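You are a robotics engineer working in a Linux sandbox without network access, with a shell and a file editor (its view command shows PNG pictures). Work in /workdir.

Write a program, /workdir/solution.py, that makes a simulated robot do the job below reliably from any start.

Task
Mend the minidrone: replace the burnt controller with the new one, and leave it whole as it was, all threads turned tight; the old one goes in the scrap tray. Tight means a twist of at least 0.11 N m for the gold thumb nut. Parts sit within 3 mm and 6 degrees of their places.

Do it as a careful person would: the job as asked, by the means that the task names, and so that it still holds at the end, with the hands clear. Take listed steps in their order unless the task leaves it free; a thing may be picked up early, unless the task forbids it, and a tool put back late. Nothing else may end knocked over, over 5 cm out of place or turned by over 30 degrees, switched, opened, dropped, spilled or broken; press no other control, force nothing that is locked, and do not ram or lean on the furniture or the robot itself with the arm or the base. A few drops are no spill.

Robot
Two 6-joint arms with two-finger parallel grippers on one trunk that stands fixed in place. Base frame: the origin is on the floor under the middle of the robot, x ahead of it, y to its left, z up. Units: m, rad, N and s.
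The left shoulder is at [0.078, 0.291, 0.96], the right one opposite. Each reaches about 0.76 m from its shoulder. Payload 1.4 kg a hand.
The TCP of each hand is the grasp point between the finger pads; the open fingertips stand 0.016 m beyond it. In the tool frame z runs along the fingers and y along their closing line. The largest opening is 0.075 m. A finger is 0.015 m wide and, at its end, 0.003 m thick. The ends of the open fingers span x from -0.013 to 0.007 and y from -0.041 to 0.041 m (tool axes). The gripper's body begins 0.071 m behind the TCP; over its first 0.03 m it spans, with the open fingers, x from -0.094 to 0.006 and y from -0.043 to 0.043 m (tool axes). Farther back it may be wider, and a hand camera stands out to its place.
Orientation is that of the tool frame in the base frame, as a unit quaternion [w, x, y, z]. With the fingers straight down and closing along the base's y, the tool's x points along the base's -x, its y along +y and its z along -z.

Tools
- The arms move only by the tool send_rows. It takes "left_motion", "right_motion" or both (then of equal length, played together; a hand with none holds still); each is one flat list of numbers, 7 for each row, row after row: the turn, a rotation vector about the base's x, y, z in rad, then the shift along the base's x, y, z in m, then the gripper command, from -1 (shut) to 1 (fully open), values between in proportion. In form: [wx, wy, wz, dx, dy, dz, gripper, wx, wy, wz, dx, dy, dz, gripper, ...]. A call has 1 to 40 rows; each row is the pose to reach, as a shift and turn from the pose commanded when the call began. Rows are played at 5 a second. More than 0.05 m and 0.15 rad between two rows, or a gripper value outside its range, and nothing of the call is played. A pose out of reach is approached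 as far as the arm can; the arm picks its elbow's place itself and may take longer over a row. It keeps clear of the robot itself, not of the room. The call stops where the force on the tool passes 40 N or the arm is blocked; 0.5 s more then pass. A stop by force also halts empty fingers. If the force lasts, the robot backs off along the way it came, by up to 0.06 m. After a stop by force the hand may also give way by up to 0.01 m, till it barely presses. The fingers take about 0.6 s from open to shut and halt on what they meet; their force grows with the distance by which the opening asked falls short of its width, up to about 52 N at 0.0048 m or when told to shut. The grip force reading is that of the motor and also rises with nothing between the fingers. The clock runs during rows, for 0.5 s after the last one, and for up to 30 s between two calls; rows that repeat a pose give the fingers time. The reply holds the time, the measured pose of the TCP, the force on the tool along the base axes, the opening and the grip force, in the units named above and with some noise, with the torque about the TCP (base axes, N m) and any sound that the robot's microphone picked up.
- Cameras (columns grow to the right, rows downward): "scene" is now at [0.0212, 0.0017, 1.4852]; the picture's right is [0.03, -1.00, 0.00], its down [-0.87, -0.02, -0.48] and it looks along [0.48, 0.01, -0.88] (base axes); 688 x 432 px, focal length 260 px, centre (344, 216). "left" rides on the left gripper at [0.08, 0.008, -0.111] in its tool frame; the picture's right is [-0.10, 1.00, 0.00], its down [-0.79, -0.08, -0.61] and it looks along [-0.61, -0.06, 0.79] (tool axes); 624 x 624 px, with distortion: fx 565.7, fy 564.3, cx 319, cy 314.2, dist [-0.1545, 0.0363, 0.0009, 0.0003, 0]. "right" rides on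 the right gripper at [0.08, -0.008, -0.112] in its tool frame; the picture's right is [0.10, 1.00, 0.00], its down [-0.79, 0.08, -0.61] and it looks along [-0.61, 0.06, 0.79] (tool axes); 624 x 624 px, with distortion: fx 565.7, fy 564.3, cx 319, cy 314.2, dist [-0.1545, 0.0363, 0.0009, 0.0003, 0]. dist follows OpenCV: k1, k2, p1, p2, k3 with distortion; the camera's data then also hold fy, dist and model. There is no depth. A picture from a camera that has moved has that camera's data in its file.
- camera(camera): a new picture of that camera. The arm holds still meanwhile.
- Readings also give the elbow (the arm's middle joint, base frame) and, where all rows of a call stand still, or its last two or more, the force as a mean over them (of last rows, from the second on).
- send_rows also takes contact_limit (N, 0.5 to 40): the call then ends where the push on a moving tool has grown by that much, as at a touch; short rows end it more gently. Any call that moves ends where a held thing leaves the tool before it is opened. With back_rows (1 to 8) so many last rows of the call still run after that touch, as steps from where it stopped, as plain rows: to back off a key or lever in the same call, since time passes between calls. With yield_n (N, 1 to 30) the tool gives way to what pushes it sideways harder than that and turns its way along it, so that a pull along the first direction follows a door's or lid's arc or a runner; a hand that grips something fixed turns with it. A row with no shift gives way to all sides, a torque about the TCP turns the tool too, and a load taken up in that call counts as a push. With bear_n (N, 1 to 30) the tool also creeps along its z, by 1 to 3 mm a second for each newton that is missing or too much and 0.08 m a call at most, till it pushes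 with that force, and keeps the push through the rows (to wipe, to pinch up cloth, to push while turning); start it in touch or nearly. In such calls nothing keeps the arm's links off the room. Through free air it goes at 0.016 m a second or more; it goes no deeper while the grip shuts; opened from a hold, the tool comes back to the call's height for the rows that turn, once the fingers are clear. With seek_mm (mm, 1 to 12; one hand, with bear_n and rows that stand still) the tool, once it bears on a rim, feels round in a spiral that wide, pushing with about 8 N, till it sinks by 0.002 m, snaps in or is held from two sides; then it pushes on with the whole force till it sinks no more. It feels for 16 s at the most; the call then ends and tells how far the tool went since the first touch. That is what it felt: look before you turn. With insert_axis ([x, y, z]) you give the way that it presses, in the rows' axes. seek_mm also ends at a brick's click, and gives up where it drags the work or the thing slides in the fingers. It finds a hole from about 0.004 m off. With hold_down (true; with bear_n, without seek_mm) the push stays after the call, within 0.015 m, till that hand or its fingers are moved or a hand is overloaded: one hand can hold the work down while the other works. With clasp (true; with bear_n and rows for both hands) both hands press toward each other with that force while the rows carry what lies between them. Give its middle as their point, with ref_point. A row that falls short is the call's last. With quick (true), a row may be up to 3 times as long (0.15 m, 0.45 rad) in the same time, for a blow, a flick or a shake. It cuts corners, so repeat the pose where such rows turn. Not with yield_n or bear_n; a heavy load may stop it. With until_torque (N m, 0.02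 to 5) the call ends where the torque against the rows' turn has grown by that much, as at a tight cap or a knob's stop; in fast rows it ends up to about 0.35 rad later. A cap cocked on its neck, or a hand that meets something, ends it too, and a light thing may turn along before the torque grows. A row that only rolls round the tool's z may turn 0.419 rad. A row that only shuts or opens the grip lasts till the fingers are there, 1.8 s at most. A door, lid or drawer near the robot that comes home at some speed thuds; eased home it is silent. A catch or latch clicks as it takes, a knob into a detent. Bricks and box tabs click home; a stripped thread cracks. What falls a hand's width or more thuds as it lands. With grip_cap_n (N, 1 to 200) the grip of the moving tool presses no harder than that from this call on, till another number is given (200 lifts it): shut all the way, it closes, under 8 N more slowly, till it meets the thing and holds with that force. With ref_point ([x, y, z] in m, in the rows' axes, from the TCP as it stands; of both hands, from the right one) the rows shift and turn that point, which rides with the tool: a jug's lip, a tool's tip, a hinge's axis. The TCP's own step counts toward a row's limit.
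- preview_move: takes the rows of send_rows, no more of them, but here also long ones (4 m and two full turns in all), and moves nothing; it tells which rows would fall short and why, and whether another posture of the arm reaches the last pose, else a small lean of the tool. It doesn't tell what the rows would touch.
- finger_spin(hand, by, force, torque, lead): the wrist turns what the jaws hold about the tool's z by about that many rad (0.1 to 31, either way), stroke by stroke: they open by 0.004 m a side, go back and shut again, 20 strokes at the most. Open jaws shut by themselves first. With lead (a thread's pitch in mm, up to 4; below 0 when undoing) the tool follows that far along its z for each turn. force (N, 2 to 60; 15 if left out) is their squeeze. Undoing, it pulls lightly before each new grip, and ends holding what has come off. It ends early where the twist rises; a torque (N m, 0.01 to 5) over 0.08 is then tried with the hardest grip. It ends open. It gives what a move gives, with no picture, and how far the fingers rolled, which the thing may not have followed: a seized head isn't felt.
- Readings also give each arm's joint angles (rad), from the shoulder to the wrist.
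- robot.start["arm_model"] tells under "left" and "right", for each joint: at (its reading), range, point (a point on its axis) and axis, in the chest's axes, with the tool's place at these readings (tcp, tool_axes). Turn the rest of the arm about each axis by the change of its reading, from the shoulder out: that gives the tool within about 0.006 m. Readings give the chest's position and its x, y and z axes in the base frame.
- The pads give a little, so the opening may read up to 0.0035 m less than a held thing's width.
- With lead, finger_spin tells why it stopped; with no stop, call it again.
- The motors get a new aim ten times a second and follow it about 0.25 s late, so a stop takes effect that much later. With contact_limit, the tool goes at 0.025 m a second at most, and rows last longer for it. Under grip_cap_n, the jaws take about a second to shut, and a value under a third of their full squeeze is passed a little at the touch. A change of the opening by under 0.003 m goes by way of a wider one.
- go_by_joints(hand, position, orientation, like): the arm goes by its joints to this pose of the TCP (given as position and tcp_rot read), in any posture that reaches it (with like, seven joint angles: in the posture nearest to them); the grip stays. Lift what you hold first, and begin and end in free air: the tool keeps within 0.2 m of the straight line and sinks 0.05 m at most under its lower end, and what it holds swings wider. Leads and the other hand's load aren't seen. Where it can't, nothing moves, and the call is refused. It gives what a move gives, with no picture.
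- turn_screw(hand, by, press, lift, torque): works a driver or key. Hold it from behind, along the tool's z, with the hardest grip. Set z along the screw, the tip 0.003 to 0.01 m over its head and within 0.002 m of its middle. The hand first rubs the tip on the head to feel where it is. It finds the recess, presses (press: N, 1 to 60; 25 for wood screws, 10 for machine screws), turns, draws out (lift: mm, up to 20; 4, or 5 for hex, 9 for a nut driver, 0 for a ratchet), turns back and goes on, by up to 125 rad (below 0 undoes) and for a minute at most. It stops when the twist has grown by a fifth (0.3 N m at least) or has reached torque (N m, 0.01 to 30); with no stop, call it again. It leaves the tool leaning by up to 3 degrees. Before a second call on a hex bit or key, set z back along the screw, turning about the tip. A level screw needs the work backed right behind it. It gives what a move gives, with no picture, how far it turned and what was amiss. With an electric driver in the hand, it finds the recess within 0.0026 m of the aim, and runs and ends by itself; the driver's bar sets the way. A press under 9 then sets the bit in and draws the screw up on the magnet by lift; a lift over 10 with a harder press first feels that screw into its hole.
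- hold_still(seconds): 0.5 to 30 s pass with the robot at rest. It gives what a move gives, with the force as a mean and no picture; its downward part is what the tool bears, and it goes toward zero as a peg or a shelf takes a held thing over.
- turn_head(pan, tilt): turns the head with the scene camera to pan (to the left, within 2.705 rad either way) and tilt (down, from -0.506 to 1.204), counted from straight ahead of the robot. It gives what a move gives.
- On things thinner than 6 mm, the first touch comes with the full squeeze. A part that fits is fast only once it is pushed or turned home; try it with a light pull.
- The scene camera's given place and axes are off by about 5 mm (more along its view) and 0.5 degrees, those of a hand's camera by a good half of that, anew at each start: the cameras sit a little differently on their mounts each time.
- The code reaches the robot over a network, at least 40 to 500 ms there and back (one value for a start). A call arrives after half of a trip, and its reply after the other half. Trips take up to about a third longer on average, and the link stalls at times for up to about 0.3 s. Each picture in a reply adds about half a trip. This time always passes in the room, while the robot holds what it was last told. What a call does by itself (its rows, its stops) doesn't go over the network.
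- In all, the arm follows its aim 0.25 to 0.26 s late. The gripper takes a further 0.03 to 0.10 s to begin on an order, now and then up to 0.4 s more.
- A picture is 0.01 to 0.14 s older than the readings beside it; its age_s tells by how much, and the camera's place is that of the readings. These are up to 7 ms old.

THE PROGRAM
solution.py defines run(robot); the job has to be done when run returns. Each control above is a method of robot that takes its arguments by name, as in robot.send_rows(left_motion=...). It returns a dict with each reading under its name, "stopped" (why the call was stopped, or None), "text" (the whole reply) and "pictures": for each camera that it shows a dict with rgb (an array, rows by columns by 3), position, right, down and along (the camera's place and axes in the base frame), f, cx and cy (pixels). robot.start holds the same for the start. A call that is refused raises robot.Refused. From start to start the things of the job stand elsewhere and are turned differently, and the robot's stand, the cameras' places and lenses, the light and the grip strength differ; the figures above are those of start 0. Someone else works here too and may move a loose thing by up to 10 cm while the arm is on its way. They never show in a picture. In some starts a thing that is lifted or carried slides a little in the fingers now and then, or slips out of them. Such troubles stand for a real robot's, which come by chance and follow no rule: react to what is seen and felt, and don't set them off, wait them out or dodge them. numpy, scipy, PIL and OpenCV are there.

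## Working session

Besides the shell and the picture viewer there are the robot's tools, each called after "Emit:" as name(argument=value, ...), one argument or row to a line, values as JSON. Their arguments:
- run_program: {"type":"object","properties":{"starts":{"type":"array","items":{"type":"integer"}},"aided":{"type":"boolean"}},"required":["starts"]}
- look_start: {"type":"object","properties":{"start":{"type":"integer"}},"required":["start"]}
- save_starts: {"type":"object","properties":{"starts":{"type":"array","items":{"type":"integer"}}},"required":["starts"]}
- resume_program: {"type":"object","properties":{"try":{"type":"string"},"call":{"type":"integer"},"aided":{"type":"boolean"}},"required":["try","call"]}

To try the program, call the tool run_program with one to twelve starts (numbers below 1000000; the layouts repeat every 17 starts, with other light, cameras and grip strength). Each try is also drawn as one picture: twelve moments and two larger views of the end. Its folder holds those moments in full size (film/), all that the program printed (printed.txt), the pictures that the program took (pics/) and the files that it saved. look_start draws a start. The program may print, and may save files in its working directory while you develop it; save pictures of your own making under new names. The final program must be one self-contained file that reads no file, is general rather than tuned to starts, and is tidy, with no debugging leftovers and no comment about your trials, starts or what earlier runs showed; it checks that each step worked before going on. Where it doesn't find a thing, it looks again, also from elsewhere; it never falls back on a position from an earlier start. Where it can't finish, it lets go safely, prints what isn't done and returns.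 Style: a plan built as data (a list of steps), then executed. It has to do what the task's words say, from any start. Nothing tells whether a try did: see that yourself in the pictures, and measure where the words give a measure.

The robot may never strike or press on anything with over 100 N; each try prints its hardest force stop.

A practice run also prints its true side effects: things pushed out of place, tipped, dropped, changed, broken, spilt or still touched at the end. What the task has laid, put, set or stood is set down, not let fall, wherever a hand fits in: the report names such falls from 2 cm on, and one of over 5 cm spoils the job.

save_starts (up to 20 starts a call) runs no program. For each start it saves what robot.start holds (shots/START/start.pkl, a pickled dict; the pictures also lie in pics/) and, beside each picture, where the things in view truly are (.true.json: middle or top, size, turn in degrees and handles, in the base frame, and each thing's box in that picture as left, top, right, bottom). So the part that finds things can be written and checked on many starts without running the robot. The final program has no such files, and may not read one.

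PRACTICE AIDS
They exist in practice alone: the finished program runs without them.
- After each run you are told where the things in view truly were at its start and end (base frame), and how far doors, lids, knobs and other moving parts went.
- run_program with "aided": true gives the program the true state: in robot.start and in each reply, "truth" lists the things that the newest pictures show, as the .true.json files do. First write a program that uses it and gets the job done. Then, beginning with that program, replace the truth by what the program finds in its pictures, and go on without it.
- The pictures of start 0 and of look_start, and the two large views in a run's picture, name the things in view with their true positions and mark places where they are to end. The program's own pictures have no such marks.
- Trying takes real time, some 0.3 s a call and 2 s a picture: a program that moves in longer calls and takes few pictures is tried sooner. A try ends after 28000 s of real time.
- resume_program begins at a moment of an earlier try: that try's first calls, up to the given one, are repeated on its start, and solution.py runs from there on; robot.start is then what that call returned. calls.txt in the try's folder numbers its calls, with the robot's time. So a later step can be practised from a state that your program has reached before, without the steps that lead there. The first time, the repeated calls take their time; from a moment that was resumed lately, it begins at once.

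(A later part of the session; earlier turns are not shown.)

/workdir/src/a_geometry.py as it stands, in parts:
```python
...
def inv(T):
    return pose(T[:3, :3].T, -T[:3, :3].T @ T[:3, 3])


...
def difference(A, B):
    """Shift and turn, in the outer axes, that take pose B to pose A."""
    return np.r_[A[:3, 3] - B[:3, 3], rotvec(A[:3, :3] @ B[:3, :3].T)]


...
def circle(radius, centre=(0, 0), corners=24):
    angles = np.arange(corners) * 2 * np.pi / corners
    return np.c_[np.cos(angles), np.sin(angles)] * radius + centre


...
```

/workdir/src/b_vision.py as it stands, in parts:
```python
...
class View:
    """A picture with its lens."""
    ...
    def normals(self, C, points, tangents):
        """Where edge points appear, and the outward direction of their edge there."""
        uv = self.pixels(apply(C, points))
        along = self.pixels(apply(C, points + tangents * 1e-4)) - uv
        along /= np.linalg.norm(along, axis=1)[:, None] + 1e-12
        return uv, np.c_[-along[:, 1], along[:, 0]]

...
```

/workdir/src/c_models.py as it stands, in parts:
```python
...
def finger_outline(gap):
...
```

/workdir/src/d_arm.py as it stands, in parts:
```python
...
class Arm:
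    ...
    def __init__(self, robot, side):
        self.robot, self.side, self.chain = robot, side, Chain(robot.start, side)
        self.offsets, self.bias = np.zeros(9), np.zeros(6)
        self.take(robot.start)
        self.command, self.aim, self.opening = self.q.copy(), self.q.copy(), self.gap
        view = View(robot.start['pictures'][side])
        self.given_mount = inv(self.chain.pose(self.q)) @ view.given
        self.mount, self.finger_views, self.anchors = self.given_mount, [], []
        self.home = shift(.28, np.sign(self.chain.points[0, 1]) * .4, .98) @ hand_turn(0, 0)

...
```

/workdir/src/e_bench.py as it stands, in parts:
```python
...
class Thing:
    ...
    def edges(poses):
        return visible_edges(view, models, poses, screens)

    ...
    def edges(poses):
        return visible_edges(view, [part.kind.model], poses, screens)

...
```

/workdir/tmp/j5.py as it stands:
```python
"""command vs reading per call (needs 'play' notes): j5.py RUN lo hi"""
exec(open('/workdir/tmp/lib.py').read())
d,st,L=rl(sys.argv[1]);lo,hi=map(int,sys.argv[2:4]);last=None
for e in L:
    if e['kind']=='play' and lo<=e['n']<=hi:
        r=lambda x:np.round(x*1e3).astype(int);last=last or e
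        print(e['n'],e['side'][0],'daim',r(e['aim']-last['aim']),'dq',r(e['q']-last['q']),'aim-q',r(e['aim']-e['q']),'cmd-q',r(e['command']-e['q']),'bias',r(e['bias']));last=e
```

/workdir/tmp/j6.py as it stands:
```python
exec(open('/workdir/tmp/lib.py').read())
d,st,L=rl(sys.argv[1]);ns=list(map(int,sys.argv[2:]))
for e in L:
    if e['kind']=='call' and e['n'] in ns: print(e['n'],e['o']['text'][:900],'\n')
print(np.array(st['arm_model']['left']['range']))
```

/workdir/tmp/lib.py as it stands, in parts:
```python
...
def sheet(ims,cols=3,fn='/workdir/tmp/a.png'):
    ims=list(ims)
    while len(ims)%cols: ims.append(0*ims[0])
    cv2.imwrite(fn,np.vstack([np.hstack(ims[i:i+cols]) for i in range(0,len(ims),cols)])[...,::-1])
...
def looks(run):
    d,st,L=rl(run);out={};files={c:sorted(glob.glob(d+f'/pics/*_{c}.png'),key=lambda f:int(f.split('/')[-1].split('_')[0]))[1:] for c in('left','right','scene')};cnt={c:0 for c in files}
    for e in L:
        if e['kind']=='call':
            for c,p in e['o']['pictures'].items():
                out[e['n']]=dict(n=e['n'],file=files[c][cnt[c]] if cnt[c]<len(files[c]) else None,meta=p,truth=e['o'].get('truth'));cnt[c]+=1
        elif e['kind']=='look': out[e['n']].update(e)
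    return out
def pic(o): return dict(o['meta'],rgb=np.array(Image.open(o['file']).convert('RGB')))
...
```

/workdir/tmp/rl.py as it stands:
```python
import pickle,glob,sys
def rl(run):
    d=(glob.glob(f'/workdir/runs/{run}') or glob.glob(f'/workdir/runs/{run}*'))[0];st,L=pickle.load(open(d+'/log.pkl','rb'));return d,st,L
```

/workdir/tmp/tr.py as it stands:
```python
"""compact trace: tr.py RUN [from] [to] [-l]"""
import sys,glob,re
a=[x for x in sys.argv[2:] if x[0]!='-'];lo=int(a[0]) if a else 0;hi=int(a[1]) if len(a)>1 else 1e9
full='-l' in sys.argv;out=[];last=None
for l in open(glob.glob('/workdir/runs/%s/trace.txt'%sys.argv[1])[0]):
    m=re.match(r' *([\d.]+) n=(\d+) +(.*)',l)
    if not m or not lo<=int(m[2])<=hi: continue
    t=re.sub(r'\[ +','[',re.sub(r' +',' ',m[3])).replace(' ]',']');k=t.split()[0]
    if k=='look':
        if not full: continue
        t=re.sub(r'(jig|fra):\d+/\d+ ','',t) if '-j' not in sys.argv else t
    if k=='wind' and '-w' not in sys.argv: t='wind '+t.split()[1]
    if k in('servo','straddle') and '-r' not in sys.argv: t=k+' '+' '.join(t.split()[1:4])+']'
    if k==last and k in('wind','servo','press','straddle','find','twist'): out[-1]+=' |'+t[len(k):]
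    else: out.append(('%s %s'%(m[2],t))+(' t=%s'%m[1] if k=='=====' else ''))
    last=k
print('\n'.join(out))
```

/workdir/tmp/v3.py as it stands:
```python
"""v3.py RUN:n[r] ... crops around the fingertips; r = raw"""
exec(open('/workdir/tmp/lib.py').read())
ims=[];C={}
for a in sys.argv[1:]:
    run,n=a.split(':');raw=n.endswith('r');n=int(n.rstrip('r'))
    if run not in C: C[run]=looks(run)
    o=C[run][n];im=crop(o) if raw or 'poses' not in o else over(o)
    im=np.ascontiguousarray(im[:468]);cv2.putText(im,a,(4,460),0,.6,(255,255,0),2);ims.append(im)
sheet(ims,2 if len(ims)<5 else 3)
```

View /workdir/runs/028_start0/film.png

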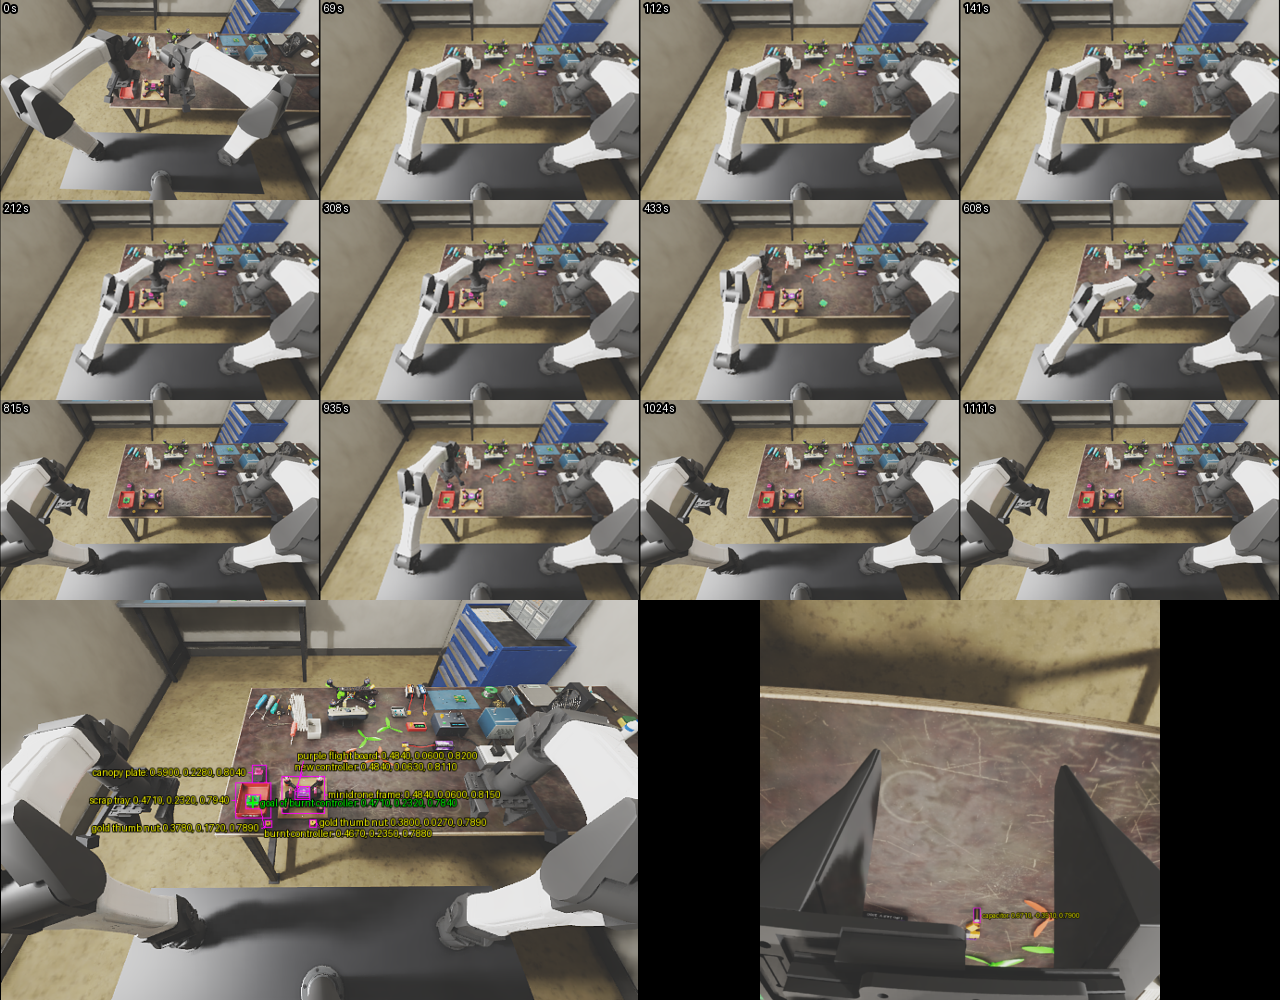

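```bash
cd /workdir; python3 tmp/tr.py 028_start6 199 400 -l -j | cut -c1-200 | head -60; python3 tmp/tr.py 028_start12 195 400 -l -j | cut -c1-200 | head -50; python3 tmp/v3.py 028_start0:171r 028_start6:168r 028_start6:157 028_start12:214r
```

```text
199 look scrap tray scr:68/80 bur:149/162 jump [-0.2 -0.3 -0.5]
199 in the tray [4. 5.9 4.1] 0.921
199 ===== fit new controller t=443.2
201 find new controller False 0.46 0.19 | new controller False 0.79 0.19
203 way round [2. -0. -0. 1.]
203 find new controller [-64.5 -8.6] 0.81 -1.38
203 way round [-0. -0. 1. 1.]
205 find new controller False 0.77 0.19
205 way round [1. 26. -0. -1.]
205 look new controller new:124/162 jump [-0.3 -0. 0.3]
205 route new controller right [-64. 192. 0.] -0.0 -0.19
207 look new controller new:71/154 jump [-0.1 0.2 2.5]
209 look new controller new:110/154 jump [0. 0. -0.5]
209 servo [-0.9 0.3 -1.7]
213 look new controller new:128/154 jump [0. -0. 0.2]
213 straddle [0.6 0.2 0.5]
214 gap 0.042
215 set down new controller [-64. 192.] -0.0 room 24.0
217 press 15.3 16.3 | 10.3 10.0 | 5.3 6.0 | 0.3 1.0 | -4.7 -1.7 | -9.7 -2.0
226 look new controller new:115/154 jump [0. 0.1 -2.2]
228 find new controller False 0.59 -0.01
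228 way round [22. 1. -1. -1.]
228 look new controller new:95/162 jump [0.3 -0.1 3.4]
228 route new controller right [-0. 0. 26.] -0.0 1.57
230 weak look 60 [[62.2081 162.]]
230 weak look 90 [[62.2081 162.]]
230 TROUBLE the new controller is not where it was look:923 < straddle:1132 < pick:1160 < fetch:1182 < fit:1409
230 truth [('new co', [66.0, -185.0, 4.0], -90.0, 0), ('burnt ', [-6.0, 182.0, 8.0], -135.0, 0)]
234 find new controller False 0.54 0.01
234 way round [24. 1. -1. 0.]
234 look new controller new:87/162 jump [0.2 -0.2 0.8]
234 route new controller right [-0. 0. 26.] -0.0 1.56
236 weak look 60 [[70.1784 162.]]
236 weak look 90 [[70.1784 162.]]
236 TROUBLE the new controller is not where it was look:923 < straddle:1132 < pick:1160 < fetch:1182 < fit:1409
236 truth [('new co', [66.0, -185.0, 4.0], -90.0, 0), ('burnt ', [-6.0, 182.0, 8.0], -135.0, 0)]
240 find new controller False 0.57 -0.0
240 way round [24. 1. 0. -0.]
240 look new controller new:91/162 jump [0.4 -0. -0.7]
240 route new controller right [-0. 0. 26.] -0.0 1.56
242 weak look 60 [[63.8308 162.]]
242 weak look 90 [[63.8308 162.]]
242 TROUBLE the new controller is not where it was look:923 < straddle:1132 < pick:1160 < fetch:1182 < fit:1409
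242 truth [('new co', [66.0, -185.0, 4.0], -90.0, 0), ('burnt ', [-6.0, 182.0, 8.0], -135.0, 0)]
246 find new controller False 0.54 0.0
246 way round [25. 0. -0. -0.]
246 look new controller new:88/162 jump [0.3 -0.1 0.9]
246 route new controller right [-0. 0. 26.] -0.0 1.56
248 weak look 60 [[60.8271 162.]]
248 weak look 90 [[60.8271 162.]]
248 TROUBLE the new controller is not where it was look:923 < straddle:1132 < pick:1160 < fetch:1182 < fit:1409
248 truth [('new co', [66.0, -185.0, 4.0], -90.0, 0), ('burnt ', [-6.0, 182.0, 8.0], -135.0, 0)]
252 find new controller False 0.55 0.0
252 way round [24. 1. 0. 1.]
252 look new controller new:89/162 jump [0.3 -0. -1.1]
252 route new controller right [-0. 0. 26.] -0.0 1.56
254 weak look 60 [[58.6387 162.]]
254 weak look 90 [[58.6387 162.]]
254 TROUBLE the new controller is not where it was look:923 < straddle:1132 < pick:1160 < fetch:1182 < fit:1409
254 truth [('new co', [66.0, -185.0, 4.0], -90.0, 0), ('burnt ', [-6.0, 182.0, 8.0], -135.0, 0)]
195 look jig jig:68/83 fra:127/183 new:95/145 jump [0. -0.1 -0.]
195 servo [-0.7 0.7 0.3]
197 look jig jig:69/83 fra:125/186 new:99/145 jump [-0. 0. 0.1]
197 servo [0.6 -1. -0.7]
199 look jig jig:68/82 fra:122/184 new:97/145 jump [-0.3 0.4 -0.1]
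199 servo [0.1 0.4 1.]
200 press 21.5 22.1 | 16.5 15.2 | 11.5 12.2 | 6.5 7.0 | 1.5 1.4 | -3.5 -0.4
207 look jig jig:62/74 fra:117/198 new:64/111 jump [-0.2 -0.7 0.1]
207 offered [0.3 0.2 0.2]
210 look jig jig:77/98 fra:135/221 new:56/138 jump [0.4 0.1 -1.2]
210 seated [0.4 -0. 0.3 -0.5 -2.7 1.9] 0.407
210 ===== fit flight board t=424.8
212 find flight board False 0.88 0.01
212 way round [58. 0. -58. 0.]
212 look flight board fli:163/186 jump [0.4 -0.3 -1.1]
212 route flight board right [0. -0. 35.] 0.0 1.57
214 weak look 60 [[74.7793 186.]]
214 weak look 90 [[74.7793 186.]]
214 TROUBLE the flight board is not where it was look:923 < straddle:1132 < pick:1160 < fetch:1182 < fit:1409
214 truth [('purple', [-82.0, -126.0, 4.0], -90.0, 0)]
218 find flight board False 0.88 0.0
218 way round [54. 0. -53. 0.]
218 look flight board fli:164/186 jump [0.1 -0.1 0.]
218 route flight board right [0. -0. 35.] 0.0 1.57
220 weak look 60 [[75.8584 186.]]
220 weak look 90 [[75.8584 186.]]
220 TROUBLE the flight board is not where it was look:923 < straddle:1132 < pick:1160 < fetch:1182 < fit:1409
220 truth [('purple', [-82.0, -126.0, 4.0], -90.0, 0)]
224 find flight board False 0.88 -0.0
224 way round [51. -0. -50. 0.]
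224 look flight board fli:164/186 jump [0.3 -0.2 -0.1]
224 route flight board right [0. -0. 35.] 0.0 1.57
226 weak look 60 [[78.3522 186.]]
226 weak look 90 [[78.3522 186.]]
226 TROUBLE the flight board is not where it was look:923 < straddle:1132 < pick:1160 < fetch:1182 < fit:1409
226 truth [('purple', [-82.0, -126.0, 4.0], -90.0, 0)]
230 find flight board False 0.88 -0.0
230 way round [53. 0. -52. 0.]
230 look flight board fli:163/186 jump [0. 0.1 0.4]
230 route flight board right [0. -0. 35.] 0.0 1.57
232 weak look 60 [[76.252 186.]]
232 weak look 90 [[76.252 186.]]
232 TROUBLE the flight board is not where it was look:923 < straddle:1132 < pick:1160 < fetch:1182 < fit:1409
232 truth [('purple', [-82.0, -126.0, 4.0], -90.0, 0)]
236 find flight board False 0.88 0.0
236 way round [52. 0. -51. 0.]
236 look flight board fli:164/186 jump [-0. -0.2 -0.2]
236 route flight board right [0. -0. 35.] 0.0 1.57
238 weak look 60 [[73.3593 186.]]
238 weak look 90 [[73.3593 186.]]
```

```bash
cd /workdir; python3 tmp/v3.py 028_start0:171r 028_start6:168r 028_start6:230r 028_start12:214r 028_start12:210r 028_start6:150r
```

```text
(no output)
```

View /workdir/tmp/a.png

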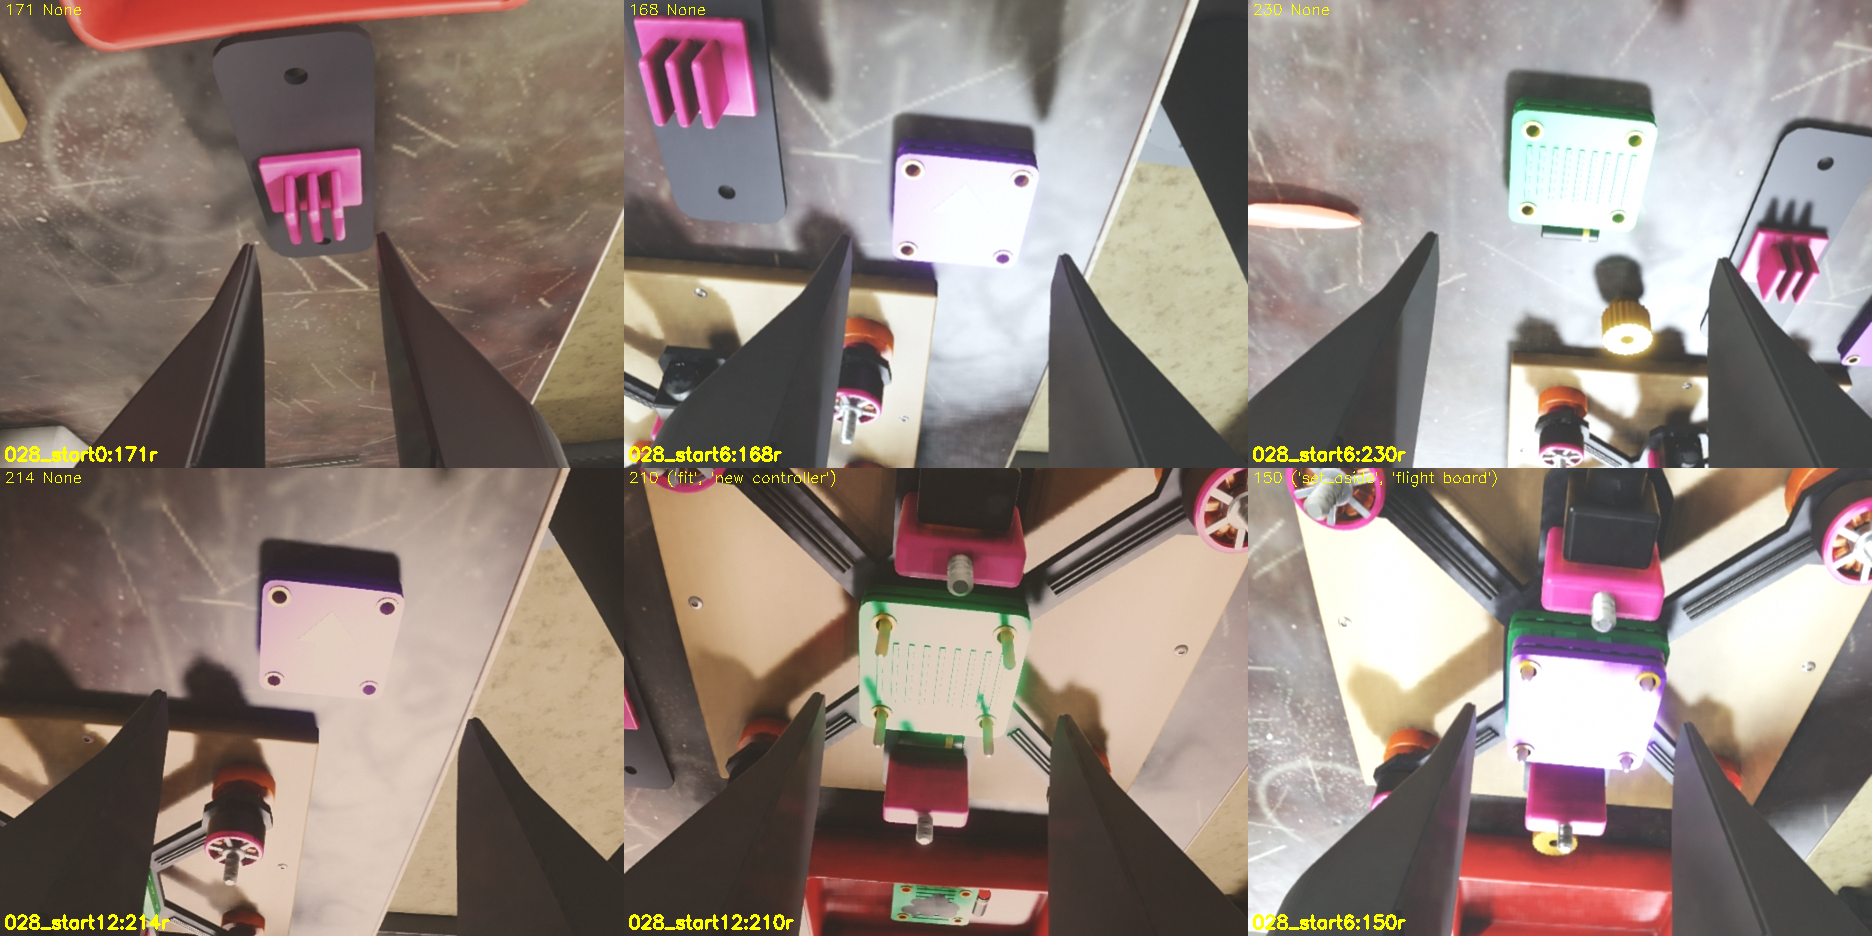

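```bash
cd /workdir; python3 tmp/tr.py 028_start8 0 60 -l -w | cut -c1-220 | head -70; python3 tmp/j6.py 028_start8 15; python3 tmp/j5.py 028_start8 8 20
```

```text
0 ===== survey t=0.0
4 ===== make_room new controller t=7.8
4 ===== make_room canopy t=7.8
4 ===== make_room flight board t=7.8
4 ===== unscrew first nut t=7.8
4 stroke left [0.26 -2.35 1.25]
6 find jig False 0.74 0.02
6 look jig bur:16/25 fli:46/57 can:42/94 fir:67/70 sec:55/70 jump [8.2 -1.8 -7.]
8 look jig bur:4/6 fli:19/19 can:43/68 fir:62/70 sec:11/30 jump [-8.1 -3.9 0.5]
10 look jig bur:13/20 fli:52/54 can:46/77 fir:54/70 sec:33/45 jump [-1.6 -0.7 0.1]
10 servo [-1.4 0.6 -0.5]
14 look jig bur:17/27 fli:50/58 can:49/77 fir:54/70 sec:15/23 jump [-0.7 -0.9 -0.]
14 straddle [-1.5 -1. -0.1]
15 STOPPED stopped in row 7 (left hand): the held thing left the tool; the commanded pose is now the measured one
15 TROUBLE the arm stopped: stopped in row 7 (left hand): the held thing left the tool; the commanded pose is now the measured one play:585 < wind:1248 < unscrew:1346
15 truth [('gold t', [0.0, 41.0, 64.0], -90.0, 0), ('gold t', [0.0, -43.0, 64.0], -87.0, 0)]
17 stroke left [0.26 -2.35 1.25]
18 REALIGN [-1. -38. 60. -50. 7. 74.]
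19 look jig bur:8/11 fli:31/34 can:44/78 fir:56/70 sec:48/51 jump [1. 1.4 0.5]
21 look jig bur:14/21 fli:50/54 can:48/79 fir:52/70 sec:36/49 jump [-0.9 -0.4 -0.8]
21 servo [-0.8 2.2 -0.3]
23 look jig bur:11/21 fli:49/54 can:47/77 fir:54/70 sec:29/43 jump [0.5 0.2 -0.]
23 servo [0.8 0.4 1.7]
27 look jig bur:19/27 fli:51/56 can:48/80 fir:63/70 sec:17/26 jump [-0.2 0.1 0.]
27 straddle [0.2 0.6 -0.1]
29 look jig bur:18/27 fli:49/56 can:48/78 fir:60/70 sec:17/27 jump [-0.3 -1.8 0.5]
29 wind 0.0 [-0.2 0.6 -0.3]
31 look jig bur:16/25 fli:53/58 can:47/79 fir:59/70 sec:10/15 jump [-0.1 -1.4 -0.3]
31 wind 0.32 [-1.5 -4.6 -2.2]
33 look jig bur:18/27 fli:52/56 can:46/80 fir:59/70 sec:19/27 jump [0.2 0.2 0.1]
33 wind 0.75 [-0.2 -0. -0.4]
35 look jig bur:18/27 fli:51/56 can:50/82 fir:53/70 sec:17/23 jump [-0.5 -0.3 -0.2]
35 wind 1.17 [-0.8 -1.1 -0.9]
36 STOPPED stopped in row 5 (left hand): the held thing left the tool; the commanded pose is now the measured one
36 TROUBLE the arm stopped: stopped in row 5 (left hand): the held thing left the tool; the commanded pose is now the measured one play:585 < wind:1248 < unscrew:1346
36 truth [('gold t', [0.0, 41.0, 64.0], -90.0, 0), ('gold t', [0.0, -43.0, 65.0], -174.0, 0)]
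38 stroke left [0.26 -2.35 1.25]
39 REALIGN [-2. -37. 32. -40. 10. 95.]
40 look jig bur:7/10 fli:32/33 can:48/77 fir:56/70 sec:42/49 jump [0.1 0.2 -0.1]
42 look jig bur:13/20 fli:50/54 can:48/80 fir:53/70 sec:35/49 jump [-0.5 0.1 -0.7]
42 servo [0. 1.4 1.4]
46 look jig bur:18/27 fli:49/57 can:49/82 fir:60/70 sec:13/23 jump [-0.4 -0. 0.2]
46 straddle [1.2 0.7 -6.8]
49 look jig bur:15/23 fli:53/61 can:43/78 fir:56/70 sec:41/48 jump [0.7 -0.1 -0.]
49 servo [1.9 1.4 1.3]
51 look jig bur:13/21 fli:52/54 can:47/80 fir:54/70 sec:27/39 jump [-0.8 -0.4 -0.2]
51 servo [0.5 -0.4 -0.6]
55 look jig bur:18/27 fli:52/55 can:51/82 fir:60/70 sec:20/28 jump [0.3 0.2 -0.1]
55 straddle [-0.4 -0.1 1.9]
57 look jig bur:17/27 fli:51/57 can:49/84 fir:53/70 sec:28/39 jump [1.1 -0.2 0.3]
57 wind 1.31 [4.1 6.1 -2.]
59 look jig bur:18/27 fli:53/58 can:47/81 fir:55/70 sec:17/26 jump [-0.4 -0.1 0.1]
59 wind 1.43 [-0.1 0.2 -1.3]
15 time_s: 41.7
left_position: [0.4343, 0.0881, 0.8632]
left_tcp_rot: [0.076, 0.681, 0.725, -0.073]
left_wrist_force: [-4.9, 1.6, -0.9]
left_ft_torque: [0.02, -0.07, 0.06]
left_finger_gap: 0.0
left_grasp_force: 41.5
left_joint angles: [0.531, 0.658, 0.0, 1.393, 0.974, 1.395, -0.967]
left_elbow: [0.2193, 0.2065, 1.1692]
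right_position: [0.2791, -0.4019, 0.9815]
right_tcp_rot: [0.001, 0.0, 1.0, -0.001]
right_wrist_force: [0.3, -0.6, 0.1]
right_ft_torque: [0.04, 0.0, 0.0]
right_finger_gap: 0.0749
right_grasp_force: 0.2
right_joint angles: [-0.368, 0.035, 0.0, 1.784, 1.319, 1.571, -0.368]
right_elbow: [0.0874, -0.3112, 1.2227]
left joints allow a turn about the tool's z of: [0.873, -3.142]
chest position: [0.0002, -0.0002, 0.9601]
chest axes: [[1.0, 0.0, 0.0], [0.0, 1.0, 0.0], [0.0, 0.0, 1.0]]
head pan, tilt: [0.0, 1.002]
stopped in row 7 (left hand): the held thing left the tool; the commanded 

[[-2.583  3.019]
 [-1.536  2.059]
 [ 0.     0.   ]
 [ 0.035  3.054]
 [-1.536  1.536]
 [ 0.035  3.107]
 [-2.059  2.059]]
9 l daim [0 0 0 0 0 0] dq [0 0 0 0 0 0] aim-q [ 2 -3  5 -8  0  0] cmd-q [ 2 -3  5 -8  0  0] bias [0 0 0 0 0 0]
11 l daim [ -6  11  21 -30  -8  -4] dq [ -4  10  25 -35  -9  -3] aim-q [ 1 -3  1 -2  2 -2] cmd-q [ -5  23  19 -23 -14 -17] bias [ 1 -2  3 -5  0  0]
12 l daim [  0   2   8 -10   0   0] dq [  0   2   8 -12   0  -1] aim-q [ 0 -3  2 -1  2 -1] cmd-q [ -6  23  20 -22 -14 -16] bias [ 1 -2  3 -5  0  0]
13 l daim [ 0  3 -2  1 -2  1] dq [1 0 3 0 1 2] aim-q [-1  0 -3  0 -1 -2] cmd-q [ 0 -2  1 -4  0 -2] bias [ 1 -2  3 -5  0  0]
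15 l daim [-2 -1  3 -3  3  0] dq [  -5  -98  180 -282   69  885] aim-q [   2   98 -180  278  -67 -887] cmd-q [  -2  124 -193  290  -51 -902] bias [ 1 -2  2 -5  0 -1]
16 l daim [  -2  -98  180 -278   67  887] dq [  0   1  -9  12  -7 -58] aim-q [  0  -1   9 -12   7  58] cmd-q [  1  -3  11 -17   7  57] bias [ 1 -2  2 -5  0 -1]
17 l daim [   0  -28 -131  163   -7  -58] dq [  -2   -7 -154  173  -19  -69] aim-q [  2 -22  33 -23  19  69] cmd-q [ -1 -52  19 -12   3  53] bias [ 1 -2  2 -5  0 -1]
18 l daim [   3  109 -194  278  -60 -829] dq [   5  124 -221  305  -47 -833] aim-q [ -1 -38  60 -50   7  74] cmd-q [  8 -12  47 -38   5  58] bias [ 1 -2  2 -5  0 -1]
20 l daim [   5   16   92 -103    2   -3] dq [   1  -28  162 -155   13   70] aim-q [  4   7 -10   3  -4   1] cmd-q [ 4  5 -8 -1 -4  0] bias [ 1 -2  2 -5  0 -1]
```

```bash
cd /workdir; python3 tmp/tr.py 028_start8 60 400 | cut -c1-220 | head -70; echo; python3 tmp/tr.py 028_start4 | cut -c1-250 | head -90
```

```text
61 wind 1.72 | 2.15 | 2.74 | 2.91 | 3.04 | 3.25 | 3.31 | 3.17 | 3.75 | 4.11 | 4.45
82 gap 0.019
83 STOPPED stopped in row 10 (left hand): the held thing left the tool; the commanded pose is now the measured one
83 TROUBLE the arm stopped: stopped in row 10 (left hand): the held thing left the tool; the commanded pose is now the measured one play:585 < comes_off:1262 < unscrew:1351
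83 truth [('gold t', [-1.0, 42.0, 64.0], -90.0, 0), ('gold t', [-1.0, -42.0, 69.0], -149.0, 0)]
85 stroke left [0.26 -2.35 1.25]
86 REALIGN [-4. -30. 24. -50. 2. 153.]
89 servo [0.8 -0.7 0.6]
93 straddle [0.3 -1. -1.8]
96 servo [0.3 -0.2 1.7]
100 straddle [1.1 -1. 0.8]
101 gap 0.018
103 pulled 4.6 11.6 [0. -1. 0.1]
105 ===== set_aside first nut t=270.2
105 set down first nut [-104. -112.] -1.58 room 20.0
107 press 14.1 13.5 | 9.1 8.3 | 4.1 5.0 | -0.9 1.9 | -5.9 1.2
115 ===== unscrew second nut t=290.0
115 stroke left [0.26 -2.18 1.42]
119 servo [2. 2.8 0.5] | [-0.4 -0.7 -0.8]
125 straddle [0.8 -1. 0.2]
127 wind -0.22 | -0.18 | -0.19 | -0.24 | 0.22 | 0.86 | 1.13 | 1.25 | 1.31
144 STOPPED stopped in row 1 (left hand): the held thing left the tool; the commanded pose is now the measured one
144 TROUBLE the arm stopped: stopped in row 1 (left hand): the held thing left the tool; the commanded pose is now the measured one play:585 < wind:1248 < unscrew:1346
144 truth [('gold t', [-1.0, 42.0, 65.0], 153.0, 0), ('gold t', [-102.0, -111.0, 9.0], -24.0, 0)]
146 stroke left [0.26 -2.17 1.43]
150 servo [-5.6 -7. -3.3] | [-0.9 -3.1 1.5] | [-0.2 1.3 -0.2]
158 straddle [0.5 -4.2 2.2]
161 servo [-0.4 -0.8 0.4]
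165 straddle [-1. -0.6 0.7]
167 wind 1.88 | 2.21 | 2.79 | 2.21 | 2.22 | 2.38 | 2.89 | 3.29 | 3.86 | 3.69 | 3.68 | 3.78 | 3.82 | 4.18 | 4.42
196 gap 0.019
198 weak look 20 [[47.3366 72.]
198 pulled 4.8 14.3 [0.2 -3.5 -3.1]
200 weak look 20 [[38.9509 70.]
200 ===== set_aside second nut t=549.4
200 set down second nut [112. 16.] -1.58 room 16.0
202 press 10.2 10.7 | 5.2 9.2 | 0.2 5.1 | -4.8 -1.3 | -9.8 -2.5 | -14.8 -2.7
211 ===== set_aside canopy t=568.4
211 route canopy left [120. 96. 0.] 0.78 -1.58
215 servo [1.8 -0.7 3.2] | [0.8 -0.1 0.6]
221 straddle [-0.6 -0.4 1.7]
222 gap 0.015
224 set down canopy [120. 96.] 0.78 room 17.0
226 press 8.2 6.9 | 3.2 4.7 | -1.8 -0.3 | -6.8 -2.4 | -11.8 -2.8
234 ===== read_arrow flight board t=606.5
236 way round [55. 0. -53. 0.]
236 ===== set_aside flight board t=610.7
236 route flight board left [104. 200. 0.] 0.78 -1.58
240 servo [0.7 -0.2 -0.3]
244 straddle [0.1 -0.3 0.2]
245 gap 0.036
245 TROUBLE the fingers have not got the flight board close:1152 < pick:1161 < fetch:1182 < set_aside:1360
245 truth [('purple', [-1.0, 0.0, 40.0], -90.0, 0)]
247 route flight board left [104. 200. 0.] 0.78 -1.58
251 servo [0.4 0.4 0.1]
255 straddle [-1.6 0.7 -1.9]
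258 servo [0.1 0.3 -0.9]
262 straddle [-0.6 0.7 0.3]
263 gap 0.036
263 TROUBLE the fingers have not got the flight board close:1152 < pick:1161 < fetch:1182 < set_aside:1360
263 truth [('purple', [-1.0, 0.0, 40.0], -90.0, 0)]
265 route flight board left [104. 200. 0.] 0.78 -1.58
269 servo [-2. 0.4 0.5] | [0.4 -0.7 -0.7]
275 straddle [0.6 -0.9 2.2]
278 servo [-0.9 -0. -0.1]
282 straddle [0.7 -0.8 1.3]
283 gap 0.032
283 TROUBLE the fingers have not got the flight board close:1152 < pick:1161 < fetch:1182 < set_aside:1360
283 truth [('purple', [-1.0, 1.0, 40.0], -90.0, 0)]

0 ===== survey t=0.0
4 ===== make_room new controller t=8.2
4 ===== make_room canopy t=8.2
4 ===== make_room flight board t=8.2
4 ===== unscrew first nut t=8.2
4 stroke left [0.5 -1.46 0.54]
6 find jig False 0.71 -0.02
10 servo [3.8 1.6 1.3] | [-5.4 2.9 -10.] | [0.5 -0.1 7.5] | [-0.2 0.5 -0.4]
20 straddle [-0.9 0.8 -0.]
22 wind 0.15 | 0.52 | 0.75 | 1.23 | 1.24 | 1.74 | 1.97 | 1.95 | 2.15 | 2.46 | 2.62 | 2.83 | 3.16 | 3.34 | 3.53 | 3.81 | 3.98 | 4.3
57 gap 0.018
59 refit first nut 0.446 0.606 [0.2 -0.1 -0.6 4.5 -31.6 -2.5]
59 pulled 5.7 4.6 [-0.3 -0.1 0.6]
64 gap 0.019
66 refit first nut 0.401 0.583 [0.1 0.1 -0.6 4.1 -34.6 -2.]
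66 pulled 5.2 4.7 [-0.1 -0.3 0.8]
71 gap 0.018
73 refit first nut 0.298 0.347 [0.2 -0. -0.4 -6. -19.2 3.1]
73 pulled 6.4 10.0 [-0.4 0. -0.1]
75 refit first nut 0.439 0.447 [0.1 0.2 -0.3 -8.8 -14.1 5.]
75 ===== set_aside first nut t=191.4
75 set down first nut [-80. -128.] -1.57 room 20.0
77 press 15.1 15.2 | 10.1 10.5 | 5.1 4.9 | 0.1 0.4 | -4.9 0.0 | -9.9 -0.2
86 ===== unscrew second nut t=209.2
86 stroke left [0.26 -1.71 1.09]
90 servo [0.9 2. 0.6] | [1.2 -1.8 3.8] | [-6.1 1.6 -6.6] | [-0.4 0.4 -0.2]
100 straddle [-0.6 0.4 1.3]
102 wind 0.53 | 0.74 | 1.12 | 1.41 | 1.69 | 2.03 | 2.47 | 2.62 | 3.14 | 3.43 | 3.62 | 4.01 | 4.52
127 gap 0.018
129 pulled 5.2 5.2 [-0.5 0.5 1.1]
134 gap 0.019
136 pulled 5.8 10.9 [-0.4 0.3 0.2]
138 ===== set_aside second nut t=349.2
138 set down second nut [-104. 8.] -1.57 room 12.0
140 press 12.9 12.9 | 7.9 7.2 | 2.9 2.6 | -2.1 -0.6 | -7.1 -1.1
148 ===== set_aside canopy t=367.1
148 route canopy left [-104. 144. 0.] -0.0 -1.57
152 servo [-2.9 3.9 -1.6] | [-1.3 1. -1.2]
158 straddle [0.4 0.2 -4.4]
161 servo [-1.3 -0.2 0.6]
165 straddle [0.2 -0.8 -2.5]
168 servo [-0.6 1. -1.8]
172 straddle [0.3 -0.7 -4.6]
175 servo [-0.9 -0.9 0.3]
179 straddle [3.8 -2.4 7.4]
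180 TROUBLE the fingers do not get round the canopy straddle:1144 < pick:1160 < fetch:1182 < set_aside:1360
180 truth [('canopy', [0.0, 0.0, 62.0], -90.0, 0)]
182 route canopy left [-104. 144. 0.] -0.0 -1.57
186 servo [0.4 4.2 -0.2] | [-0.6 0.1 -1.3]
192 straddle [2.5 -1.1 -1.7]
195 servo [-1.5 0.6 -2.7] | [8.5 -3. 9.5] | [-3.7 0.4 -2.4] | [-1.1 0.6 -3.1] | [4.4 -1.3 6.3]
207 straddle [-2.3 1.2 -1.8]
210 servo [0.8 1.1 1.5]
214 straddle [-2.1 2. -2.8]
217 servo [-0.8 1. -5.8] | [3. -1.9 1.4] | [-3.6 1. 0.1] | [-0.4 0.4 0.1]
227 straddle [0.3 0.1 0.1]
228 gap 0.015
230 set down canopy [-104. 144.] -0.0 room 8.0
232 press 13.4 11.7 | 8.4 7.2 | 3.4 3.4 | -1.6 2.5 | -6.6 2.2
240 ===== read_arrow flight board t=521.3
242 way round [61. 1. -61. -0.]
242 ===== set_aside flight board t=526.1
242 route flight board left [-88. -184. 0.] 0.78 -1.57
246 servo [-0.4 3.1 -2.6] | [0.1 -0.4 0.4]
252 straddle [-0.6 -0.3 -0.1]
253 gap 0.039
255 set down flight board [-88. -184.] 0.78 room 12.0
257 press 15.3 17.3 | 10.3 13.0 | 5.3 9.0 | 0.3 4.4 | -4.7 -1.2 | -9.7 -2.3 | -14.7 -2.6
267 ===== scrap burnt controller t=572.0
269 find scrap tray False 0.77 0.01
269 route burnt controller left [-9. 173. 4.] 1.57 -1.57
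273 servo [0.9 -0.6 3.7] | [-0.5 0.2 0.9]
279 straddle [-1.1 0.5 -2.9]
282 servo [2. -1.5 1.4] | [-0.1 0.4 -1.]
288 straddle [-1.8 -0.9 -1.8]
291 servo [-2. -0.3 -2.] | [0. 0.3 0.3]
297 straddle [0.1 0.3 2.2]
300 servo [-1.2 0.3 -5.4] | [0.8 -0.2 1.6]
306 straddle [1.1 -0.4 2.]
307 gap 0.043
313 press 12.3 14.2 | 7.3 8.5 | 2.3 3.9 | -2.7 1.7 | -7.7 1.2
321 in the tray [2.1 -0.2 6.7] 0.763
321 ===== fit new controller t=660.6
324 find jig False 0.64 -0.04 | new controller False 0.8 0.01
326 way round [-0. 1. 1. 66.]
326 TROUBLE no arm can move the new controller fetch:1179 < fit:1409
326 truth [('new co', [-32.0, -254.0, 4.0], -99.0, 0), ('burnt ', [-9.0, 173.0, 8.0], 0.0, 0)]
328 find new controller False 0.79 -0.0
328 way round [69. -0. -0. 1.]
328 TROUBLE no arm can move the new controller fetch:1179 < fit:1409
```

```bash
cd /workdir; python3 tmp/v3.py 028_start8:14 028_start8:35 028_start8:57 028_start8:244 028_start8:262 028_start8:282; cat tmp/j4.py; python3 tmp/j4.py 028_start8 243 247; python3 tmp/j4.py 028_start8 262 264;  python3 tmp/j4.py 028_start8 282 284; python3 tmp/j4.py 028_start8 13 17;python3 tmp/j4.py 028_start8 34 38; python3 tmp/j4.py 028_start8 141 146
```

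```text
"""readings per call: j4.py RUN lo hi"""
exec(open('/workdir/tmp/lib.py').read())
d,st,L=rl(sys.argv[1]);lo,hi=map(int,sys.argv[2:4]);p0=None
for e in L:
    if e['kind']=='call' and e['name']=='send_rows' and lo<=e['n']<=hi:
        side=[k for k in e['kw'] if 'motion' in k][0].split('_')[0];o=e['o'];p=np.array(o[side+'_position'])*1e3
        p0=p if p0 is None else p0
        print(e['n'],len(e['kw'][side+'_motion'])//7,'rows',np.round(p-p0,1),'F',o[side+'_wrist_force'],'T',o[side+'_ft_torque'],'gap',o[side+'_finger_gap'],o[side+'_grasp_force'],np.array(o[side+'_joint angles'])[JOINTS],o['stopped'] or '')
243 1 rows [0. 0. 0.] F [0.1, -0.5, -0.7] T [0.0, -0.03, -0.03] gap 0.0547 0.2 [ 0.471  0.627  1.532  0.892  1.381 -1.121] 
245 3 rows [ 0.1 -0.1  0.1] F [-1.6, 0.8, -0.8] T [-0.03, -0.04, 0.01] gap 0.0356 0.0 [ 0.471  0.627  1.532  0.892  1.381 -1.121] 
246 3 rows [ 0.2 -0.2  0.2] F [-1.7, 0.4, 0.5] T [-0.02, -0.03, -0.02] gap 0.0476 0.0 [ 0.471  0.627  1.531  0.892  1.381 -1.121] 
247 11 rows [-1.1  0.9 62.2] F [0.2, 0.0, -3.8] T [-0.03, -0.07, -0.01] gap 0.0476 0.0 [ 0.469  0.565  1.375  1.114  1.381 -1.122] 
263 3 rows [0. 0. 0.] F [1.6, 0.5, -0.4] T [0.01, 0.11, -0.01] gap 0.0356 0.0 [ 0.469  0.623  1.538  0.888  1.382 -1.124] 
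264 3 rows [ 1.4 -0.6  0. ] F [0.6, -0.6, -0.5] T [0.0, 0.0, -0.02] gap 0.0483 0.0 [ 0.471  0.623  1.538  0.883  1.382 -1.124] 
283 3 rows [0. 0. 0.] F [-0.9, 0.1, -1.1] T [-0.03, -0.03, 0.02] gap 0.0316 0.0 [ 0.473  0.623  1.532  0.892  1.386 -1.122] 
13 1 rows [0. 0. 0.] F [-2.5, 1.7, -0.9] T [-0.04, -0.02, 0.01] gap 0.0343 0.1 [ 0.536  0.757  1.213  1.255  1.326 -1.852] 
15 29 rows [-6.2 13.2 -2.9] F [-4.9, 1.6, -0.9] T [0.02, -0.07, 0.06] gap 0.0 41.5 [ 0.531  0.658  1.393  0.974  1.395 -0.967] stopped in row 7 (left hand): the held thing left the tool; the commanded pose is now the measured one
16 3 rows [-4.4 12.5 -0.9] F [-5.0, 3.0, -1.9] T [0.01, -0.05, 0.02] gap 0.034 0.0 [ 0.531  0.66   1.384  0.986  1.388 -1.025] 
17 8 rows [-1.3  9.5 40. ] F [-0.7, -1.0, -2.2] T [0.03, -0.08, 0.1] gap 0.034 0.0 [ 0.529  0.653  1.23   1.159  1.368 -1.094] 
34 29 rows [0. 0. 0.] F [-7.3, 3.6, -0.1] T [-0.09, -0.01, 0.08] gap 0.0333 0.0 [ 0.532  0.754  1.216  1.255  1.33  -1.854] 
36 29 rows [3.8 7.8 5.9] F [-5.3, 1.6, -1.8] T [0.03, -0.06, 0.01] gap 0.0 4.2 [ 0.525  0.689  1.302  1.1    1.356 -1.398] stopped in row 5 (left hand): the held thing left the tool; the commanded pose is now the measured one
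37 3 rows [3.7 7.7 6.2] F [-3.9, 1.7, -0.7] T [0.02, -0.07, 0.05] gap 0.0341 0.1 [ 0.525  0.689  1.3    1.117  1.353 -1.478] 
38 7 rows [ 2.   4.7 37.1] F [-0.9, 0.1, -2.8] T [0.04, -0.1, 0.09] gap 0.0341 0.1 [ 0.525  0.688  1.178  1.271  1.332 -1.574] 
142 29 rows [0. 0. 0.] F [-5.9, 1.3, -1.5] T [-0.03, 0.0, 0.04] gap 0.0339 0.0 [ 0.354  0.6    1.475  1.155  1.332 -1.859] 
144 29 rows [5.9 4.9 1.2] F [0.0, 0.8, -0.2] T [0.06, -0.03, 0.01] gap 0.0 34.1 [ 0.353  0.599  1.473  1.145  1.368 -1.864] stopped in row 1 (left hand): the held thing left the tool; the commanded pose is now the measured one
145 3 rows [5.3 2.8 1.1] F [2.9, 0.0, 1.1] T [0.05, 0.05, 0.03] gap 0.0341 0.1 [ 0.356  0.599  1.473  1.143  1.36  -1.866] 
146 7 rows [ 0.  -3.2 36.9] F [0.9, 0.0, -2.8] T [0.04, -0.06, 0.05] gap 0.0341 0.0 [ 0.363  0.559  1.391  1.267  1.333 -1.868] 
```

View /workdir/tmp/a.png

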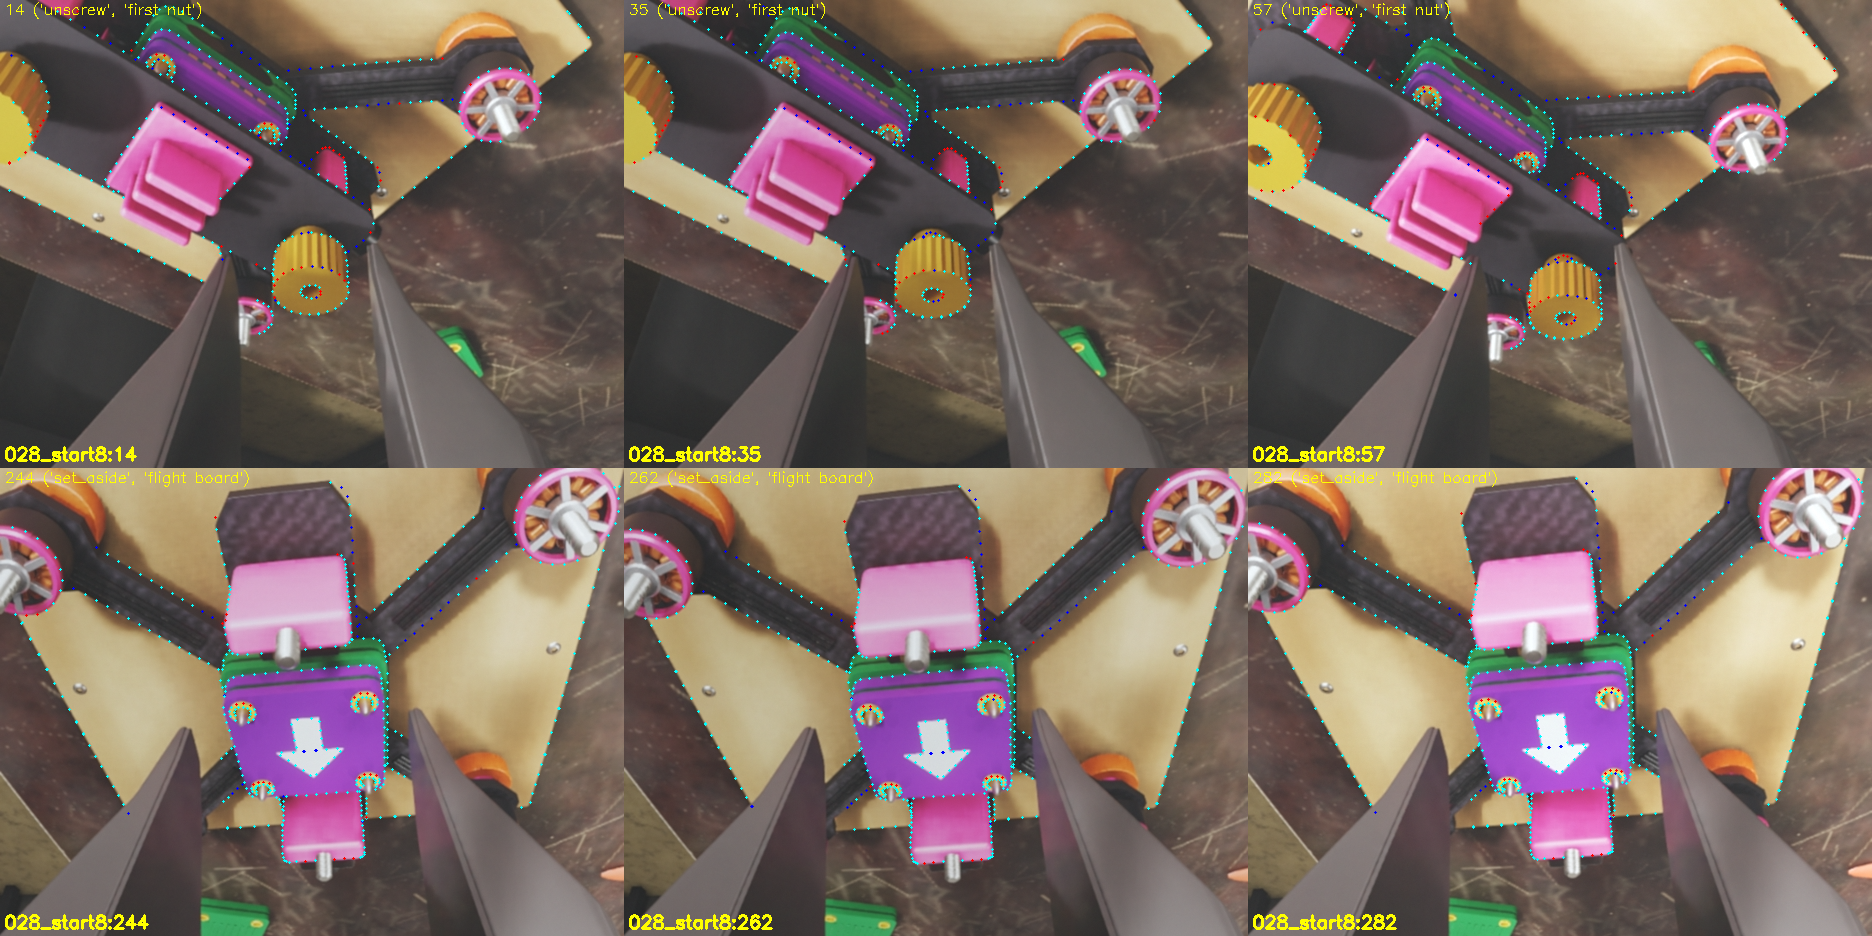

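```bash
cd /workdir; cat > tmp/fc.py <<'E'
"""finger calibration check: fc.py RUN:n ..."""
exec(open('/workdir/tmp/lib.py').read())
ims=[];C={}
for a in sys.argv[1:]:
    run,n=a.split(':');n=int(n)
    if run not in C: C[run]=looks(run)
    o=C[run][n];v=View(pic(o));p,t,c=finger_outline(o['gap']);M=inv(o['mount'])
    A=o['state']['arms'][o['side']];print(a,o['side'],'f',v.focal,'mount-given',np.round(difference(A['mount'],A['given_mount'])*1e3,1))
    im=cv2.resize(np.clip(v.rgb*1.5,0,255).astype(np.uint8)[180:560,60:560],None,fx=1.6,fy=1.6,interpolation=cv2.INTER_CUBIC)
    uv,nn=v.normals(M,p,t);off,tr=v.edges(uv,nn,c,3)
    for q,o_,w in zip(uv,off,tr): cv2.circle(im,tuple(np.round((q-[60,180]+.5)*1.6-.5).astype(int)),1,(0,255,255) if abs(o_)<1 and w>.3 else (255,0,0) if w>.3 else (0,0,255),-1)
    cv2.putText(im,a,(4,20),0,.6,(255,255,0),2);ims.append(im)
sheet(ims,2)
E
python3 tmp/fc.py 028_start8:6 028_start8:8 028_start8:244 028_start0:185
```

```text
028_start8:6 left f [565.7 564.3] mount-given [ 2.3  3.4 -2.   1.7 -0.7 -1.9]
028_start8:8 left f [565.7 564.3] mount-given [ 2.3  3.4 -2.   1.5 -0.5 -2.1]
028_start8:244 left f [565.7 564.3] mount-given [ 2.5  3.4 -2.3  1.9 -1.1 -1.7]
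028_start0:185 left f [565.7 564.3] mount-given [-0.2 -0.3  0.5  1.  -1.8  0.4]
```

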